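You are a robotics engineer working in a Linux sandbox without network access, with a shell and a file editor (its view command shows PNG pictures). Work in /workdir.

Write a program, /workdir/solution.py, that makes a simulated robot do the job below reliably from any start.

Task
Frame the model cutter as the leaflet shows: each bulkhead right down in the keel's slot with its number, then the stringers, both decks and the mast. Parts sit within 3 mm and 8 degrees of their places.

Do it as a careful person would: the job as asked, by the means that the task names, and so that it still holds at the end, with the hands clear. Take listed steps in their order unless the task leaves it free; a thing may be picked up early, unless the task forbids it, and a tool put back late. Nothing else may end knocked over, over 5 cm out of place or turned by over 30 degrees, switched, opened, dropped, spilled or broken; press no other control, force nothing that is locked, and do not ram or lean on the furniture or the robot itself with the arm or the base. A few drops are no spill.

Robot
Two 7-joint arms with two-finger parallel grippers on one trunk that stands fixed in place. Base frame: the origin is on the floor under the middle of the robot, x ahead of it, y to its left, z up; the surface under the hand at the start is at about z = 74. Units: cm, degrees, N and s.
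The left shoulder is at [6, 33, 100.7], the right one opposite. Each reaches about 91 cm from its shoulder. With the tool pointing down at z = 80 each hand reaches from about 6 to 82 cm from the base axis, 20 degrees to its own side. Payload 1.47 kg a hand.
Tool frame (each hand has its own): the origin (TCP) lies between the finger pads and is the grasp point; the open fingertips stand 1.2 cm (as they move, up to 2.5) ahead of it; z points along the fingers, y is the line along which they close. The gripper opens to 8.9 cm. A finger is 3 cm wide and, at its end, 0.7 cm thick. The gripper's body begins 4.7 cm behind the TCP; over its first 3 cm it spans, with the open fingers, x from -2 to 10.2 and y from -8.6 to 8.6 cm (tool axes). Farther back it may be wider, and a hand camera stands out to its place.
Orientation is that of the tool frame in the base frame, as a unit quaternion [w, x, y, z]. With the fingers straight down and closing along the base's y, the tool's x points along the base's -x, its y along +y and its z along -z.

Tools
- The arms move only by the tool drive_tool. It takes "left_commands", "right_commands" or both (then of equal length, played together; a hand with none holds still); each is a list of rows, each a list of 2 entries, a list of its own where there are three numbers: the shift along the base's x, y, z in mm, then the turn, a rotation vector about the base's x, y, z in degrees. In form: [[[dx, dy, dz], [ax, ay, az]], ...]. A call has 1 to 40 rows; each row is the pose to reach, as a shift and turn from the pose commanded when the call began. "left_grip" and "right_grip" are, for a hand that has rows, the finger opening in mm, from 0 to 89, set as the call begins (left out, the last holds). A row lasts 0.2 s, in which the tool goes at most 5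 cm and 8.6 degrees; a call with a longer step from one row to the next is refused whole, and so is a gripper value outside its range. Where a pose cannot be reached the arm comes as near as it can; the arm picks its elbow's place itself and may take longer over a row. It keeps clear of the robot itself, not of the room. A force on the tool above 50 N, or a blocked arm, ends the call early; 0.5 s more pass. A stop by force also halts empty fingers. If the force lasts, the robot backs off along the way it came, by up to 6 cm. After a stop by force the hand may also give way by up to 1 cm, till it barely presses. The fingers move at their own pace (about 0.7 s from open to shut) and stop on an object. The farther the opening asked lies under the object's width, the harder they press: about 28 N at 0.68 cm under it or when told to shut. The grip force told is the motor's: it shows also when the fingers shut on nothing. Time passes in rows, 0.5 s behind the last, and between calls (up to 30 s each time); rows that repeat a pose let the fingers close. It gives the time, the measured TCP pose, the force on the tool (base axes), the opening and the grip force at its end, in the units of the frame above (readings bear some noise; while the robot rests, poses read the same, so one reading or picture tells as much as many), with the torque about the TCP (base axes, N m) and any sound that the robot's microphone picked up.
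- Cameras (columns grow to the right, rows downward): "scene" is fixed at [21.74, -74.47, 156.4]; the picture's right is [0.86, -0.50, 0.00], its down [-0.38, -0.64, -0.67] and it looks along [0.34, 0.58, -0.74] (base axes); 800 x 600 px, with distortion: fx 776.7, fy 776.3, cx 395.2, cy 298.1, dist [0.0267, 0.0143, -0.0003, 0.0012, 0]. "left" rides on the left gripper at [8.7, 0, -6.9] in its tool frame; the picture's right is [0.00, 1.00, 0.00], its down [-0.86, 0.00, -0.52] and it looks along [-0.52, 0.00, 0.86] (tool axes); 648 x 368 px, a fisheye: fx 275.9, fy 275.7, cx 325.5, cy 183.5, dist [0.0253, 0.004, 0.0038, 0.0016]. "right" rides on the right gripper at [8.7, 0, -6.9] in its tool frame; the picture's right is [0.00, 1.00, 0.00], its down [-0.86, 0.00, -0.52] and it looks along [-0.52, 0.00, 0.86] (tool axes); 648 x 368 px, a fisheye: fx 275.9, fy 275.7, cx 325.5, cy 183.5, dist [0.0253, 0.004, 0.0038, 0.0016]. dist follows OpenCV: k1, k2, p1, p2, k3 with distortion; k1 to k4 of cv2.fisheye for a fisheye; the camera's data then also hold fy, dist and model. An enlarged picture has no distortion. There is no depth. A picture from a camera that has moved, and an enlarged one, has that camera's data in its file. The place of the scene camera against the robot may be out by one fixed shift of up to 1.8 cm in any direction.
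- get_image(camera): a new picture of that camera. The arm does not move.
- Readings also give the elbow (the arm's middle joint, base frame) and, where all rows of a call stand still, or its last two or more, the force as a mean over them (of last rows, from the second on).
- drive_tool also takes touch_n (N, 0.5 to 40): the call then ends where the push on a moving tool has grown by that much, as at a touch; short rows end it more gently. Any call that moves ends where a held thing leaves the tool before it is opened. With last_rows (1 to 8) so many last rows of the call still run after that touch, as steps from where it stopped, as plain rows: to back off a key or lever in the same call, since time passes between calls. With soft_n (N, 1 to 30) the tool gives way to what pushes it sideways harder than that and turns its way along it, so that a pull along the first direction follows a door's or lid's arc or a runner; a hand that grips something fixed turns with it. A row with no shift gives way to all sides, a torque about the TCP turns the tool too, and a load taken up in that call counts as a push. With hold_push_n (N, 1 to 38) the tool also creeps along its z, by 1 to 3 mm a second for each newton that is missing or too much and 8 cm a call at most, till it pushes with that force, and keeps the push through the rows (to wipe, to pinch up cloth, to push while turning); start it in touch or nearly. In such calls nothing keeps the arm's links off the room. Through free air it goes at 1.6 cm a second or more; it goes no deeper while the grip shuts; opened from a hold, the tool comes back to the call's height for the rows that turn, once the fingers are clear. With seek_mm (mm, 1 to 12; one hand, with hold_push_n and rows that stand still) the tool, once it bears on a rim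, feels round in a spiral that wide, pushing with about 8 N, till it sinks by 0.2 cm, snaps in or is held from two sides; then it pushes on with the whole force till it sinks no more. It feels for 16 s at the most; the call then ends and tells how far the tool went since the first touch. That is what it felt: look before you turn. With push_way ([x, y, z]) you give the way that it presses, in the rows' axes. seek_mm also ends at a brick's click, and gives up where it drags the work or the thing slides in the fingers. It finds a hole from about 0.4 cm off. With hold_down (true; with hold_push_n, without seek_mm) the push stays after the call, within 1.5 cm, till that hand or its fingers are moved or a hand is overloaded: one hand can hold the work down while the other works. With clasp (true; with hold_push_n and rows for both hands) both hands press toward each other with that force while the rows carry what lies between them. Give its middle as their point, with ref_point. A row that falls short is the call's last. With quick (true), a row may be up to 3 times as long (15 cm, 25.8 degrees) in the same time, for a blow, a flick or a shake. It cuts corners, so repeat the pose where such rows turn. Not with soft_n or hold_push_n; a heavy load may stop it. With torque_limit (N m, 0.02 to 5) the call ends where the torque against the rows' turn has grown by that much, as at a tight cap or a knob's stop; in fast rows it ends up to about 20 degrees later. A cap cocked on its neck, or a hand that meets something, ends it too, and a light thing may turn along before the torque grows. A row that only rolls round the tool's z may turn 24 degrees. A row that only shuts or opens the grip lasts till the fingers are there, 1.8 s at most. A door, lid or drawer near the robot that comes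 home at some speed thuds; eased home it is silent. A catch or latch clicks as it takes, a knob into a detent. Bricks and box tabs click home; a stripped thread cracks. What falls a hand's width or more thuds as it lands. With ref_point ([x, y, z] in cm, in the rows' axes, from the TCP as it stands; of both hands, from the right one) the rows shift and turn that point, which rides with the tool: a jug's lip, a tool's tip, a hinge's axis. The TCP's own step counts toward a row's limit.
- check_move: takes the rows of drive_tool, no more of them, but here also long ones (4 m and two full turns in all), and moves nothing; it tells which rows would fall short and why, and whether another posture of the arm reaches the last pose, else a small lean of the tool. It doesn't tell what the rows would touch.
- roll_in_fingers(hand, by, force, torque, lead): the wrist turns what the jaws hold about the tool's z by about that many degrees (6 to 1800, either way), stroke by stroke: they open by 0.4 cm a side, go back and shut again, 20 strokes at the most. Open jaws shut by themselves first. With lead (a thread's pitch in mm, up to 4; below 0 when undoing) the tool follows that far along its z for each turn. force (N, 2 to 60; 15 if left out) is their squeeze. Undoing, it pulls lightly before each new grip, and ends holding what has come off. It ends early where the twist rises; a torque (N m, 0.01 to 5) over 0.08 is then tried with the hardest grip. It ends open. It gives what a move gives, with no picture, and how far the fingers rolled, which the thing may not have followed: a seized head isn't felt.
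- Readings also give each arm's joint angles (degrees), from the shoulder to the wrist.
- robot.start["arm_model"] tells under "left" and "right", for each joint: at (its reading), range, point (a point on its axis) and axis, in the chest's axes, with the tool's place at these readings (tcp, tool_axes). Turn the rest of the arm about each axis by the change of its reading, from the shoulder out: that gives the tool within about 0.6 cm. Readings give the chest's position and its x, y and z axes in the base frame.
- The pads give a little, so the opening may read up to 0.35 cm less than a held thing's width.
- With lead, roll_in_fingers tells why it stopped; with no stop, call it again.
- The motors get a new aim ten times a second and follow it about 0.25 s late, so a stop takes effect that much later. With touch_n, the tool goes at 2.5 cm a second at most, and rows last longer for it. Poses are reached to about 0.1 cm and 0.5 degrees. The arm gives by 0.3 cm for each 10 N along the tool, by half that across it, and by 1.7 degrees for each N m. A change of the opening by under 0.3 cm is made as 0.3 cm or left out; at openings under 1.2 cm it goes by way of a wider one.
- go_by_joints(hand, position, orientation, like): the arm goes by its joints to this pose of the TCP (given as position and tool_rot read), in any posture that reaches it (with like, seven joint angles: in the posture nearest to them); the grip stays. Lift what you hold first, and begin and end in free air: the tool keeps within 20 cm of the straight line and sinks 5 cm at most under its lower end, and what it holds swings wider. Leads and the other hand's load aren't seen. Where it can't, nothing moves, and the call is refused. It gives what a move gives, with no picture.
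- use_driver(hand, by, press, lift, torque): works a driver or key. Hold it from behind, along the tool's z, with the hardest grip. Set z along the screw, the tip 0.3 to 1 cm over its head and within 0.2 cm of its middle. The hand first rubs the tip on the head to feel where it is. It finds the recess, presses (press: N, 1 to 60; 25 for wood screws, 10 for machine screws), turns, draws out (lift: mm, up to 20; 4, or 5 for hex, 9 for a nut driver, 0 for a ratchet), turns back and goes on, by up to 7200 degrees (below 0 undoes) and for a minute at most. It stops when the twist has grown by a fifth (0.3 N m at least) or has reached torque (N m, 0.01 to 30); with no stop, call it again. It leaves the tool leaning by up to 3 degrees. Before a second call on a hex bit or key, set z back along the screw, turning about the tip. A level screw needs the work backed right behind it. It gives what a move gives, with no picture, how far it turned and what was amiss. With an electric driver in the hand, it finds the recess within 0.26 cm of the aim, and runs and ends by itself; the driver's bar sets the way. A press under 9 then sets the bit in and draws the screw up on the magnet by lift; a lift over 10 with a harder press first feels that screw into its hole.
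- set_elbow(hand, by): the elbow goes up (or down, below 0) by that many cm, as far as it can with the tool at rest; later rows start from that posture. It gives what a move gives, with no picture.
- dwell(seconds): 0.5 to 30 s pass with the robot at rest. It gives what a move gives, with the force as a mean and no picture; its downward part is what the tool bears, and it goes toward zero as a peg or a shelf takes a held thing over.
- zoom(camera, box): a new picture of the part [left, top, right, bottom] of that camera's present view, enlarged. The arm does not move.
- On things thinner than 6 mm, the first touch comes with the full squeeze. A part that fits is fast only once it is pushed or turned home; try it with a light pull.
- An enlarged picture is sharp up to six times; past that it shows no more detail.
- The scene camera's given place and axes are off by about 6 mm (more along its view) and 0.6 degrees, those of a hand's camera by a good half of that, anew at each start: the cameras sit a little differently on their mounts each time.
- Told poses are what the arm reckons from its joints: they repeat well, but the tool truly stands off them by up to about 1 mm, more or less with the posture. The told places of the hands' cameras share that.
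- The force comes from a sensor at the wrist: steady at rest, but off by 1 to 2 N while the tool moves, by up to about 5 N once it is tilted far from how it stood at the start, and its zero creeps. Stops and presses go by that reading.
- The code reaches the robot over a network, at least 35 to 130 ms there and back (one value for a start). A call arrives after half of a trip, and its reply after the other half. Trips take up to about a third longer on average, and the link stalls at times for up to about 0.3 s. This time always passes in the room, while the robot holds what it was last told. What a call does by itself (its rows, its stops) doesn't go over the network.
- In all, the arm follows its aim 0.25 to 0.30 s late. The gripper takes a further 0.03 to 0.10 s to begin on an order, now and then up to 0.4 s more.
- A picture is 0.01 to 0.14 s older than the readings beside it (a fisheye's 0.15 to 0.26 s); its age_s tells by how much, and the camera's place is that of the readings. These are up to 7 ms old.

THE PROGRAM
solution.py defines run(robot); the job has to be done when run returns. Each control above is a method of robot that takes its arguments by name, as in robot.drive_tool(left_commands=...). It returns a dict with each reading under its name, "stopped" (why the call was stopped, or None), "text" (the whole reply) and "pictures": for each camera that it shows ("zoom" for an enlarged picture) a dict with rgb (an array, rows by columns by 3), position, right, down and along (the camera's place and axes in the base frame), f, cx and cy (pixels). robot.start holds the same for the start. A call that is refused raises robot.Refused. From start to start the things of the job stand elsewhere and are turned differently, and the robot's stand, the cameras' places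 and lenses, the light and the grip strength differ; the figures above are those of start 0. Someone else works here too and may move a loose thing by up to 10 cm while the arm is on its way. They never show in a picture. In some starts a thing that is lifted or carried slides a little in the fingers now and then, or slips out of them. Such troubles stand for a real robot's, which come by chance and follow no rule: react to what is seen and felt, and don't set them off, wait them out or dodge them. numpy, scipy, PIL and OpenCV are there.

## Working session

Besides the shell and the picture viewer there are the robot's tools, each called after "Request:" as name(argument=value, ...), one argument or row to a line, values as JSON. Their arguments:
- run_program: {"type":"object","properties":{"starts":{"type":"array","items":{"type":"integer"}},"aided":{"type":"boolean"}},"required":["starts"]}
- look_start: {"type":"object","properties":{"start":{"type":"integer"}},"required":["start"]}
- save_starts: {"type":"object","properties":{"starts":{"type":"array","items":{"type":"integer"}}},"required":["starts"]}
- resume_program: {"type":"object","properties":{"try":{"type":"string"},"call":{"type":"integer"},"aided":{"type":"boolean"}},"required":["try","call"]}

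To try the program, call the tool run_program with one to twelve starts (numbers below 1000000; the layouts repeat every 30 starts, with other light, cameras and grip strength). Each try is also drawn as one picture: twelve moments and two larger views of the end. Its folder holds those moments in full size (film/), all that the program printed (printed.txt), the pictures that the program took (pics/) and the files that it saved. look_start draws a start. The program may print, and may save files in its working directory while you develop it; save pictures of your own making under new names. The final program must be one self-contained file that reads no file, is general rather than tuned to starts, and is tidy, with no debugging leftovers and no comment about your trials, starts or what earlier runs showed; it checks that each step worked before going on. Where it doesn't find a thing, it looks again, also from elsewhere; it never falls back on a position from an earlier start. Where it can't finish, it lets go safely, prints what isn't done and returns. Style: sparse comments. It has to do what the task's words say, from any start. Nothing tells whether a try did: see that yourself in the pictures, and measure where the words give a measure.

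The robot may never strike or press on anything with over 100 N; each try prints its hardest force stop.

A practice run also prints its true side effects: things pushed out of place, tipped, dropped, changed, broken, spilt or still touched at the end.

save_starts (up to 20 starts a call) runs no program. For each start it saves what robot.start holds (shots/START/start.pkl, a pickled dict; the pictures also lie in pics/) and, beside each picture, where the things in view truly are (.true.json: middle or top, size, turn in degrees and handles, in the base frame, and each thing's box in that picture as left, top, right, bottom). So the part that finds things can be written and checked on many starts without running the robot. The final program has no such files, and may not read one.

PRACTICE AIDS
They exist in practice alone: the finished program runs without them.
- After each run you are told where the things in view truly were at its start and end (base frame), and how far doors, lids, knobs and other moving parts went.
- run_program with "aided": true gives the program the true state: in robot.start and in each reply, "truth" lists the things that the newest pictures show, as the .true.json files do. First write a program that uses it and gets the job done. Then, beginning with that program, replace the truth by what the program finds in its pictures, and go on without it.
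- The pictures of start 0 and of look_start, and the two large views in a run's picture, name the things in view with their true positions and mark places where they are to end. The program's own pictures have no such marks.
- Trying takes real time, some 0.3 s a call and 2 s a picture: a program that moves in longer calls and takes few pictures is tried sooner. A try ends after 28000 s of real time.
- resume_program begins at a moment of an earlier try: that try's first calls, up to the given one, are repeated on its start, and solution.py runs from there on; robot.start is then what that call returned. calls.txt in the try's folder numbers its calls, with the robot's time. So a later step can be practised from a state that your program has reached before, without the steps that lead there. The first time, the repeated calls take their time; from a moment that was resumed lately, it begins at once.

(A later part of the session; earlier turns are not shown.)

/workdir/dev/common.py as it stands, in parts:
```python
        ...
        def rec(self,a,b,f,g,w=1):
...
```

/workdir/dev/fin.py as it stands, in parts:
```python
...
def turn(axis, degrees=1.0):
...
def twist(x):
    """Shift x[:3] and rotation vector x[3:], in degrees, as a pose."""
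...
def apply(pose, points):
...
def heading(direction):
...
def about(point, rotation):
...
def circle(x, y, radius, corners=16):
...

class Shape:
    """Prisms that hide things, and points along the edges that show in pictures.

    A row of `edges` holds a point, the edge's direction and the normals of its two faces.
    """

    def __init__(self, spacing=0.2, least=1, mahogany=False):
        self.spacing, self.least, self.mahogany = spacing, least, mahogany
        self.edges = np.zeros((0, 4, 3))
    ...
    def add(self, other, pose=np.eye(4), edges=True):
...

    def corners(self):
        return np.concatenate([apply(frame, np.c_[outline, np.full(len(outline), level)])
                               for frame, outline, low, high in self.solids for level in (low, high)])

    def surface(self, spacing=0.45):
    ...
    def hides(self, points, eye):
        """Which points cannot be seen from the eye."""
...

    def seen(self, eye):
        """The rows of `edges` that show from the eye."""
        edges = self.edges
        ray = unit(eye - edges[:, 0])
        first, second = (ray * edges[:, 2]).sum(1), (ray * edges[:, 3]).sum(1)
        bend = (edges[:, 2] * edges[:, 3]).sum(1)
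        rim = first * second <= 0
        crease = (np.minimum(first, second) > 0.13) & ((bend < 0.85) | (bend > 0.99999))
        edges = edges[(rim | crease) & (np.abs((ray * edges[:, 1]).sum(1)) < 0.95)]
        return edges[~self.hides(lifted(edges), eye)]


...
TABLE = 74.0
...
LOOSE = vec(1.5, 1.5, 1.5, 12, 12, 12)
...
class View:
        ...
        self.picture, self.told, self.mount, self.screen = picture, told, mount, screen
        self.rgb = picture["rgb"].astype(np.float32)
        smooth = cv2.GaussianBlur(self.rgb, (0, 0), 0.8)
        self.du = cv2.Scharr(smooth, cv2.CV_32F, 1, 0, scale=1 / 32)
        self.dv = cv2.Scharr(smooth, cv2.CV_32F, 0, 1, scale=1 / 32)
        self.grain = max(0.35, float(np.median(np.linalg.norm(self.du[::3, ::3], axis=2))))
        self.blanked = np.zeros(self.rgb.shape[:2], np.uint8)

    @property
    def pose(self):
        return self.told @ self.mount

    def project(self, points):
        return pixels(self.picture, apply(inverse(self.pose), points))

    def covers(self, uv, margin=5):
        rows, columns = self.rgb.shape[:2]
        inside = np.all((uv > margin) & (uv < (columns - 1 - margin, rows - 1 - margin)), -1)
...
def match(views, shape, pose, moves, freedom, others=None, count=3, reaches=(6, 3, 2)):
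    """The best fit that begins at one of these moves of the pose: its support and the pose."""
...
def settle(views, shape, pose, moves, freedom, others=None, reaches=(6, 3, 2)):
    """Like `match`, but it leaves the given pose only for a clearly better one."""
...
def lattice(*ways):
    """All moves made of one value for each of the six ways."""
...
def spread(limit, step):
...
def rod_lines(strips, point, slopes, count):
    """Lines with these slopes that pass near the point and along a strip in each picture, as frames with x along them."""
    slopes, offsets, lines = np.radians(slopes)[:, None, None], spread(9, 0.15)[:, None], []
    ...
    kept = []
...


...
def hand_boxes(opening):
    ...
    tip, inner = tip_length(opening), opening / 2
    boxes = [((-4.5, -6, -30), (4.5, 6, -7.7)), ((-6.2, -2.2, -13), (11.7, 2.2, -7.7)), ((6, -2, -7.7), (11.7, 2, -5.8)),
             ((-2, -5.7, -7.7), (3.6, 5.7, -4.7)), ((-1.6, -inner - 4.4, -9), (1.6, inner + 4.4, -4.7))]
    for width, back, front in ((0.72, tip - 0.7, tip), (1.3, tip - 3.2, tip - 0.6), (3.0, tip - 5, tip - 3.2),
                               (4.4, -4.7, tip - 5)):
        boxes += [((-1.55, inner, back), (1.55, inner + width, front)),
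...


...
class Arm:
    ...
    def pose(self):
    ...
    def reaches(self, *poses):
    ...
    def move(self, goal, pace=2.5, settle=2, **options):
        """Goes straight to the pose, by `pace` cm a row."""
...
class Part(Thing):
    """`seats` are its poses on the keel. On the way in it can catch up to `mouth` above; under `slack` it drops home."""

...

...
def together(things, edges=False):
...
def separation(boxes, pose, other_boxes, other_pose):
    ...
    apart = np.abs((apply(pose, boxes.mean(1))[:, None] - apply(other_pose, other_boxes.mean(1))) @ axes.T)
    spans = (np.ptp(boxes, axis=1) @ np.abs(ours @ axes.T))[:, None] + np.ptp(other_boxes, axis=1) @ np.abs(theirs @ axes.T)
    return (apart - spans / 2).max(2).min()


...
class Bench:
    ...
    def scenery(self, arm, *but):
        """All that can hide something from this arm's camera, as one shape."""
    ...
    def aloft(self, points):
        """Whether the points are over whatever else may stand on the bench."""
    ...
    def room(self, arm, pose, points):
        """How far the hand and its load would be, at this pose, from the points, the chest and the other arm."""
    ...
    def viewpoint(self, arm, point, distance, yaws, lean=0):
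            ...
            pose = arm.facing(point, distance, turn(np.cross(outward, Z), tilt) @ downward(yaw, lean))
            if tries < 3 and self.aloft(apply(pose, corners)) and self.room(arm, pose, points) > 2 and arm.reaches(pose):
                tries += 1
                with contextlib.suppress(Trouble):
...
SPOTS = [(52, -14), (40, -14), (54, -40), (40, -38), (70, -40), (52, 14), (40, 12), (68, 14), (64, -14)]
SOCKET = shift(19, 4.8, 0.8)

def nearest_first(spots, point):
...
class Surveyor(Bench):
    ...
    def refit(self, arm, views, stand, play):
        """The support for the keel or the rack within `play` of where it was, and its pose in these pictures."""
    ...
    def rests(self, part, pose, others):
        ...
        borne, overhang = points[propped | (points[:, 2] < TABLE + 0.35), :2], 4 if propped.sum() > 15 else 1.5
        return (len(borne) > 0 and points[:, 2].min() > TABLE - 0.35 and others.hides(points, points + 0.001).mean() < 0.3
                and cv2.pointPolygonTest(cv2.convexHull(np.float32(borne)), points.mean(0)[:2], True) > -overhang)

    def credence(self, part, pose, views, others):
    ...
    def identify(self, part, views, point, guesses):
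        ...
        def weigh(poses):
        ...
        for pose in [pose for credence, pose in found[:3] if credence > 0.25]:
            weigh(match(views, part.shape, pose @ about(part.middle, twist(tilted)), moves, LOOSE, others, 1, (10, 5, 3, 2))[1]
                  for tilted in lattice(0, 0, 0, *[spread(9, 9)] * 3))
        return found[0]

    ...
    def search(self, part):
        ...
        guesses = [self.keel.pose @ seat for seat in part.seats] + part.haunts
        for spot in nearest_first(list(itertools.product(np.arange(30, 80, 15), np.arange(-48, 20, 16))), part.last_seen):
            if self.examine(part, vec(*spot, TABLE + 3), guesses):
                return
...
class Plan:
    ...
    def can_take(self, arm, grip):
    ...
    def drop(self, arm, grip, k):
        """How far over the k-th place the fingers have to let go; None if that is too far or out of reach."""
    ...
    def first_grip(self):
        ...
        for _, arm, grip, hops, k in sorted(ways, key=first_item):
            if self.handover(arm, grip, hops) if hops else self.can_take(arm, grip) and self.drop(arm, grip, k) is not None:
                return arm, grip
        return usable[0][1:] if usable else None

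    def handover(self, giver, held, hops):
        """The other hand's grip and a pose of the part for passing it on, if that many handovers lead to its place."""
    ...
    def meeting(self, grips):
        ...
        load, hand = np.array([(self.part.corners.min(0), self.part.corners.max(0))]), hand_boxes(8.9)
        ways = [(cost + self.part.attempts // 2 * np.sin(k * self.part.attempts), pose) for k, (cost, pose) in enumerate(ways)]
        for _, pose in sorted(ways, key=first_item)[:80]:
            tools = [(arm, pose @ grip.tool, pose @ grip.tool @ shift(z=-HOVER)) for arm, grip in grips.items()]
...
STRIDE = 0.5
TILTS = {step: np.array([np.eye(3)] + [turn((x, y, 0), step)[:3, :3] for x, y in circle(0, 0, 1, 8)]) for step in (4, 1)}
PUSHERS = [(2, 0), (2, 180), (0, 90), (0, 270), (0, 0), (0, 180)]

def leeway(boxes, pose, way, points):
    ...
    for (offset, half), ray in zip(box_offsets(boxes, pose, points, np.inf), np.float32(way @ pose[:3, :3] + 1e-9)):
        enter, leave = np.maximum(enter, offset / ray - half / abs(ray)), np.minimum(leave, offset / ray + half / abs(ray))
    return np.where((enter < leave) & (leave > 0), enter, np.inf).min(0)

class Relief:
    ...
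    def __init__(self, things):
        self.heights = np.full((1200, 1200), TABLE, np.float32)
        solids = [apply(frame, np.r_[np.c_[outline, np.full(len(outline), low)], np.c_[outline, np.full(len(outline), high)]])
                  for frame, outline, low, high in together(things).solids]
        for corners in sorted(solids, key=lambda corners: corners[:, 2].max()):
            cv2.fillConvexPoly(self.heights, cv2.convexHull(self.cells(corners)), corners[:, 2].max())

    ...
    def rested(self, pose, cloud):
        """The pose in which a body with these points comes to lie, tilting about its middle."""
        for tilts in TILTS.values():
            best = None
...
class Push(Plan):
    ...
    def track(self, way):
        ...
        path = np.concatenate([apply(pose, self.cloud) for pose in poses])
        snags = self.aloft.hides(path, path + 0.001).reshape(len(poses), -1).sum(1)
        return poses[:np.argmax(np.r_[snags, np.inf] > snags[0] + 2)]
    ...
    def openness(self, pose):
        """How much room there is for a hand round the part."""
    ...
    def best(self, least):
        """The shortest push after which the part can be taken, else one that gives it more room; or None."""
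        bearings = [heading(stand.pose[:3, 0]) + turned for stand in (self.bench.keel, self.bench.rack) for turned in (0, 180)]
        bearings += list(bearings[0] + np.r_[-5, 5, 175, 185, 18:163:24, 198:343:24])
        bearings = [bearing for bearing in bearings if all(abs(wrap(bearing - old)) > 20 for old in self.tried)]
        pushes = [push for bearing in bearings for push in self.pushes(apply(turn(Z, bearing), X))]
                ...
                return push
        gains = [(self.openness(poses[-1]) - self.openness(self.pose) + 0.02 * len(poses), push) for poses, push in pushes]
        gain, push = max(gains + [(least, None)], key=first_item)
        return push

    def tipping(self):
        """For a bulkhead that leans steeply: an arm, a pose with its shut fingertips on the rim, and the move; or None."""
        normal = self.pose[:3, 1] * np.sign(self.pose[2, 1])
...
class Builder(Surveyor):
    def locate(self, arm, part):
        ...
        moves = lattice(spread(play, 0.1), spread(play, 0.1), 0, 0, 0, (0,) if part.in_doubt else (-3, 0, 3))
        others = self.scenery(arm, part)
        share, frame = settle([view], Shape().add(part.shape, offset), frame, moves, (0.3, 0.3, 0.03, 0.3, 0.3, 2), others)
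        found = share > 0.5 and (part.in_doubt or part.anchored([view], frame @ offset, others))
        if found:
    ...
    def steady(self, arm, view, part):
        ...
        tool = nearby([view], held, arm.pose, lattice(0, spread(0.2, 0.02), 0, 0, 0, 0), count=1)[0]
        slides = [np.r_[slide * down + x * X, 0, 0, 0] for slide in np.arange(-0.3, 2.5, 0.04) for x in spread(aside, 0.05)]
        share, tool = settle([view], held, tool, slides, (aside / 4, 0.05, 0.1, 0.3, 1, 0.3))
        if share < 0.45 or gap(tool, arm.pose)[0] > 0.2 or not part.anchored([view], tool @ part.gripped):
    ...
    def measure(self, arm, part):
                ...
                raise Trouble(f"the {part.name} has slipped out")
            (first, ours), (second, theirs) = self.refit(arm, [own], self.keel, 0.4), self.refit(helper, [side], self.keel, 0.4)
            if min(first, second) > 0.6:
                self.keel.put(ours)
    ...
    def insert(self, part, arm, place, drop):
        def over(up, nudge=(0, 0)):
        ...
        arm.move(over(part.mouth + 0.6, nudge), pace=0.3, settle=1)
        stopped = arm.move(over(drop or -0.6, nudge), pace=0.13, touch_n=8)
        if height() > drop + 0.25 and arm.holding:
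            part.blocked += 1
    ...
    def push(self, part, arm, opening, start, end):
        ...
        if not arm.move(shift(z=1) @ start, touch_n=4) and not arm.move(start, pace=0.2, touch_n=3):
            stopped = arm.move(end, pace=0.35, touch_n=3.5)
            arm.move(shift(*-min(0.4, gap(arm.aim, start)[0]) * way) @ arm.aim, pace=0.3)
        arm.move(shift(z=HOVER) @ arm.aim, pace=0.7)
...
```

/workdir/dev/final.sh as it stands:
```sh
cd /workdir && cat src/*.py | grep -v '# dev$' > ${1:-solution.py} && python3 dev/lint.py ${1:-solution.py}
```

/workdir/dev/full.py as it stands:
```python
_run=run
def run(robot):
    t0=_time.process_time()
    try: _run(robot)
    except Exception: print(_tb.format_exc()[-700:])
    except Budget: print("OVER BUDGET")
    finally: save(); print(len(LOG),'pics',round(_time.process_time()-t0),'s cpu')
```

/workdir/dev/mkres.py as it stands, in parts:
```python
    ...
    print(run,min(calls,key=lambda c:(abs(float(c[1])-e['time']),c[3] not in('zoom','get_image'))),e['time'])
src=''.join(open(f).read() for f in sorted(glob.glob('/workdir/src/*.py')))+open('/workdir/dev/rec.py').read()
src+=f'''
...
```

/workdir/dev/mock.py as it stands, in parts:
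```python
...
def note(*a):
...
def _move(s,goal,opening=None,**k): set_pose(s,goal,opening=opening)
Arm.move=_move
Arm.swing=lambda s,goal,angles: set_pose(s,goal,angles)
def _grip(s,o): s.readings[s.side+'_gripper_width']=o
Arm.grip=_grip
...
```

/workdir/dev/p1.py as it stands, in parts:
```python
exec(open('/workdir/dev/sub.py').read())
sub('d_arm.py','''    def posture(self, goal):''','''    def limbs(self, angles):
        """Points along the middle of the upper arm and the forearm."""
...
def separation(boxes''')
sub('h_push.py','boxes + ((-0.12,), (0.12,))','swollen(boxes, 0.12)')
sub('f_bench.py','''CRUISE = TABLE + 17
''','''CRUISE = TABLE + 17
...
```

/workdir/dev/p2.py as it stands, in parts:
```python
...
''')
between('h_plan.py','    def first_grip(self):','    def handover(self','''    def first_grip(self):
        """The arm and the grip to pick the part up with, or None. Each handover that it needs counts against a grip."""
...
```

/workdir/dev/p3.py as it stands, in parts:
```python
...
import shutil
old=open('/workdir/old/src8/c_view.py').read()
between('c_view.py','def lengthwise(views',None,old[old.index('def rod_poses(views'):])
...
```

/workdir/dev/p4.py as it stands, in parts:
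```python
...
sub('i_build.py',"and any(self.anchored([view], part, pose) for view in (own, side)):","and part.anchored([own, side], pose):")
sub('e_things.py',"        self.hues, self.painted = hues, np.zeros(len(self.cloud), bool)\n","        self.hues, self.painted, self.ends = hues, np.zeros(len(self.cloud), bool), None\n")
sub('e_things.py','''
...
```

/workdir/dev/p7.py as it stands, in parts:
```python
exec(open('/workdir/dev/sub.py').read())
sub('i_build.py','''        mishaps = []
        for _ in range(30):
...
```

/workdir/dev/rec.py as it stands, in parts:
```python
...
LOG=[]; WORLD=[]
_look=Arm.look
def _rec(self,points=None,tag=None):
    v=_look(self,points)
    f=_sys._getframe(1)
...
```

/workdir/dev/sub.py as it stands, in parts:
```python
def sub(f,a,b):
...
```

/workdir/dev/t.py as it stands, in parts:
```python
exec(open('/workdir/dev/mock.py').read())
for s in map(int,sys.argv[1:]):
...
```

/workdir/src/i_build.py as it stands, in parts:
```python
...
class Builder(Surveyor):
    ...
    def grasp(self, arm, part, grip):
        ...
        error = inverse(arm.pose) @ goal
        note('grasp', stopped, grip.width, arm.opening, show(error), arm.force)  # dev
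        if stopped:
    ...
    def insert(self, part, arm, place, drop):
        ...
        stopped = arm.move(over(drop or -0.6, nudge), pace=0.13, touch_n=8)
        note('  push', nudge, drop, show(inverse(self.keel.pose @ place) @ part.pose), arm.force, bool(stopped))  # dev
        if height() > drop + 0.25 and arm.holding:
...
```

```bash
cd /workdir && cat > dev/p8.py <<'EOF'
exec(open('/workdir/dev/sub.py').read())
sub('c_view.py','"""Lines with these slopes that pass near the point and along a strip in each picture, as frames with x along them."""','"""Lines with these slopes that pass near the point and along a strip in each picture, as frames\' x axes."""')
sub('d_arm.py','''    boxes = [((-4.5, -6, -30), (4.5, 6, -7.7)), ((-6.2, -2.2, -13), (11.7, 2.2, -7.7)), ((6, -2, -7.7), (11.7, 2, -5.8)),
             ((-2, -5.7, -7.7), (3.6, 5.7, -4.7)), ((-1.6, -inner - 4.4, -9), (1.6, inner + 4.4, -4.7))]
''','''    boxes = [((-4.5, -6, -30), (4.5, 6, -7.7)), ((-6.2, -2.2, -13), (11.7, 2.2, -7.7)),
             ((6, -2, -7.7), (11.7, 2, -5.8)), ((-2, -5.7, -7.7), (3.6, 5.7, -4.7)),
             ((-1.6, -inner - 4.4, -9), (1.6, inner + 4.4, -4.7))]
''')
sub('d_arm.py','''    @property
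    def force(self):
        return np.array(self.readings[self.side + "_ft_force"])

''','')
sub('/workdir/dev/rec.py','_look=Arm.look\n','_look=Arm.look\nArm.force=property(lambda s:np.array(s.readings[s.side+"_ft_force"]))\n')
sub('/workdir/dev/mock.py','Arm.move=_move\n','Arm.move=_move\nArm.force=0\n')
sub('e_things.py','"""`seats` are its poses on the keel. On the way in it can catch up to `mouth` above; under `slack` it drops home."""','"""`seats` are its poses on the keel. It can catch up to `mouth` above them; from under `slack` it drops home."""')
sub('e_things.py','''    spans = (np.ptp(boxes, axis=1) @ np.abs(ours @ axes.T))[:, None] + np.ptp(other_boxes, axis=1) @ np.abs(theirs @ axes.T)
    return (apart - spans / 2).max(2).min()
''','''    spans = np.ptp(boxes, axis=1) @ np.abs(ours @ axes.T), np.ptp(other_boxes, axis=1) @ np.abs(theirs @ axes.T)
    return (apart - (spans[0][:, None] + spans[1]) / 2).max(2).min()
''')
sub('f_bench.py','''            if tries < 3 and self.aloft(apply(pose, corners)) and self.room(arm, pose, points) > 2 and arm.reaches(pose):
''','''            if (tries < 3 and self.aloft(apply(pose, corners)) and self.room(arm, pose, points) > 2
                    and arm.reaches(pose)):
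''')
sub('g_survey.py','''        return (len(borne) > 0 and points[:, 2].min() > TABLE - 0.35 and others.hides(points, points + 0.001).mean() < 0.3
                and cv2.pointPolygonTest(cv2.convexHull(np.float32(borne)), points.mean(0)[:2], True) > -overhang)
''','''        if not len(borne) or points[:, 2].min() < TABLE - 0.35 or others.encloses(points).mean() >= 0.3:
            return False
        return cv2.pointPolygonTest(cv2.convexHull(np.float32(borne)), points.mean(0)[:2], True) > -overhang
''')
sub('a_geom.py' if 'def seen(self, eye)' in open('/workdir/src/a_geom.py').read() else 'b_models.py','''    def seen(self, eye):''','''    def encloses(self, points):
        return self.hides(points, points + 0.001)

    def seen(self, eye):''')
sub('h_push.py','self.aloft.hides(path, path + 0.001)','self.aloft.encloses(path)')
sub('g_survey.py','''            weigh(match(views, part.shape, pose @ about(part.middle, twist(tilted)), moves, LOOSE, others, 1, (10, 5, 3, 2))[1]
                  for tilted in lattice(0, 0, 0, *[spread(9, 9)] * 3))
''','''            tilted = [pose @ about(part.middle, twist(move)) for move in lattice(0, 0, 0, *[spread(9, 9)] * 3)]
            weigh(match(views, part.shape, guess, moves, LOOSE, others, 1, (10, 5, 3, 2))[1] for guess in tilted)
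''')
sub('g_survey.py','''        for spot in nearest_first(list(itertools.product(np.arange(30, 80, 15), np.arange(-48, 20, 16))), part.last_seen):
''','''        for spot in nearest_first(PATCHES, part.last_seen):
''')
sub('g_survey.py','''SOCKET = ''','''PATCHES = list(itertools.product(range(30, 80, 15), range(-48, 20, 16)))
SOCKET = ''')
sub('h_plan.py','''            if self.handover(arm, grip, hops) if hops else self.can_take(arm, grip) and self.drop(arm, grip, k) is not None:
                return arm, grip
''','''            if self.can_take(arm, grip) and (self.handover(arm, grip, hops) if hops else self.drop(arm, grip, k) is not None):
                return arm, grip
''')
sub('h_plan.py','''            if self.can_take(arm, grip) and (self.handover(arm, grip, hops) if hops else self.drop(arm, grip, k) is not None):
                return arm, grip
''','''            if self.can_take(arm, grip):
                if (self.handover(arm, grip, hops) if hops else self.drop(arm, grip, k)) is not None:
                    return arm, grip
''')
sub('h_plan.py','''        ways = [(cost + self.part.attempts // 2 * np.sin(k * self.part.attempts), pose) for k, (cost, pose) in enumerate(ways)]
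''','''        tries = self.part.attempts  # Repeated tries are given other poses.
        ways = [(cost + tries // 2 * np.sin(k * tries), pose) for k, (cost, pose) in enumerate(ways)]
''')
sub('h_push.py','''TILTS = {step: np.array([np.eye(3)] + [turn((x, y, 0), step)[:3, :3] for x, y in circle(0, 0, 1, 8)]) for step in (4, 1)}
''','''TILTS = [np.array([np.eye(3)] + [turn((x, y, 0), step)[:3, :3] for x, y in circle(0, 0, 1, 8)]) for step in (4, 1)]
''')
sub('h_push.py','TILTS.values()','TILTS')
sub('h_push.py','''        enter, leave = np.maximum(enter, offset / ray - half / abs(ray)), np.minimum(leave, offset / ray + half / abs(ray))
''','''        enter = np.maximum(enter, offset / ray - half / abs(ray))
        leave = np.minimum(leave, offset / ray + half / abs(ray))
''')
sub('h_push.py','''        solids = [apply(frame, np.r_[np.c_[outline, np.full(len(outline), low)], np.c_[outline, np.full(len(outline), high)]])
                  for frame, outline, low, high in together(things).solids]
        for corners in sorted(solids, key=lambda corners: corners[:, 2].max()):
''','''        solids = [vertices(*solid) for solid in together(things).solids]
        for corners in sorted(solids, key=lambda corners: corners[:, 2].max()):
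''')
f='a_geom.py' if 'def corners(self)' in open('/workdir/src/a_geom.py').read() else 'b_models.py'
sub(f,'''        return np.concatenate([apply(frame, np.c_[outline, np.full(len(outline), level)])
                               for frame, outline, low, high in self.solids for level in (low, high)])
''','''        return np.concatenate([vertices(*solid) for solid in self.solids])
''')
sub(f,'''class Shape:''','''def vertices(frame, outline, low, high):
    return np.concatenate([apply(frame, np.c_[outline, np.full(len(outline), level)]) for level in (low, high)])


class Shape:''')
sub('h_push.py','''        bearings = [heading(stand.pose[:3, 0]) + turned for stand in (self.bench.keel, self.bench.rack) for turned in (0, 180)]
        bearings += list(bearings[0] + np.r_[-5, 5, 175, 185, 18:163:24, 198:343:24])
''','''        keel, rack = (heading(stand.pose[:3, 0]) for stand in (self.bench.keel, self.bench.rack))
        bearings = np.r_[keel, keel + 180, rack, rack + 180, keel + np.r_[-5, 5, 175, 185, 18:163:24, 198:343:24]]
''')
sub('h_push.py','''        gains = [(self.openness(poses[-1]) - self.openness(self.pose) + 0.02 * len(poses), push) for poses, push in pushes]
        gain, push = max(gains + [(least, None)], key=first_item)
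        self.why = f'G{gain:.1f}'  # dev
        return push
''','''        ways = [(self.openness(poses[-1]) + 0.02 * len(poses), push) for poses, push in pushes]
        self.why = 'G'  # dev
        return max(ways + [(self.openness(self.pose) + least, None)], key=first_item)[1]
''')
sub('h_push.py','"""For a bulkhead that leans steeply: an arm, a pose with its shut fingertips on the rim, and the move; or None."""','"""For a bulkhead that leans steeply: an arm, a pose with shut fingertips on the rim, and a move; or None."""')
sub('i_build.py','''        others = self.scenery(arm, part)
        share, frame = settle([view], Shape().add(part.shape, offset), frame, moves, (0.3, 0.3, 0.03, 0.3, 0.3, 2), others)
''','''        shape, others = Shape().add(part.shape, offset), self.scenery(arm, part)
        share, frame = settle([view], shape, frame, moves, (0.3, 0.3, 0.03, 0.3, 0.3, 2), others)
''')
sub('i_build.py','''        slides = [np.r_[slide * down + x * X, 0, 0, 0] for slide in np.arange(-0.3, 2.5, 0.04) for x in spread(aside, 0.05)]
''','''        slides = [np.r_[far * down + x * X, 0, 0, 0] for far in np.arange(-0.3, 2.5, 0.04) for x in spread(aside, 0.05)]
''')
sub('i_build.py','''            (first, ours), (second, theirs) = self.refit(arm, [own], self.keel, 0.4), self.refit(helper, [side], self.keel, 0.4)
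''','''            first, ours = self.refit(arm, [own], self.keel, 0.4)
            second, theirs = self.refit(helper, [side], self.keel, 0.4)
''')
sub('i_build.py','''        stopped = arm.move(over(drop or -0.6, nudge), pace=0.13, touch_n=8)
''','''        arm.move(over(drop or -0.6, nudge), pace=0.13, touch_n=8)
''')
sub('i_build.py',"arm.force, bool(stopped))  # dev","arm.force)  # dev")
sub('i_build.py','''            stopped = arm.move(end, pace=0.35, touch_n=3.5)
            note('  pushed', stopped,''','''            arm.move(end, pace=0.35, touch_n=3.5)
            note('  pushed',''')
EOF
python3 dev/p8.py && bash dev/final.sh dev/fin.py && timeout 300 python3 dev/t.py 3 22 && grep -n "#" dev/fin.py | grep -v "# ---"
```

```text
2300 lines
3 r0.0/0 r0.0/0 r0.0/0 r1.5/0 r1.5/0 r0.0/0 r0.0/0 r0.0/0 r0.5/0 r2.4/12 r0.6/0 r0.0/0 r0.0/0 r0.0/0
22 r0.0/0 r0.0/0 r0.0/0 r1.5/0 r1.5/0 r0.0/0 r0.0/0 r0.0/0 r0.5/0 l0.6/0,r0.6/90,m r1.2/0 r0.0/0 r0.0/0 r0.0/0
269:# Number: width, height and fullness of the section.
273:# Outlines of the numbers on the keel's board, in tenths of a millimetre.
1152:        grip.cost += 0.6 * (grip.tool[0, 0] * grip.tool[0, 3] < 0)  # The camera would not see the nearer end.
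1770:        tries = self.part.attempts  # Repeated tries are given other poses.
```

```bash
cd /workdir && cp -r src old/src10 && cat src/*.py dev/rec.py dev/full.py > solution.py && python3 -c "import ast;ast.parse(open('solution.py').read())"
```

```text
(no output)
```

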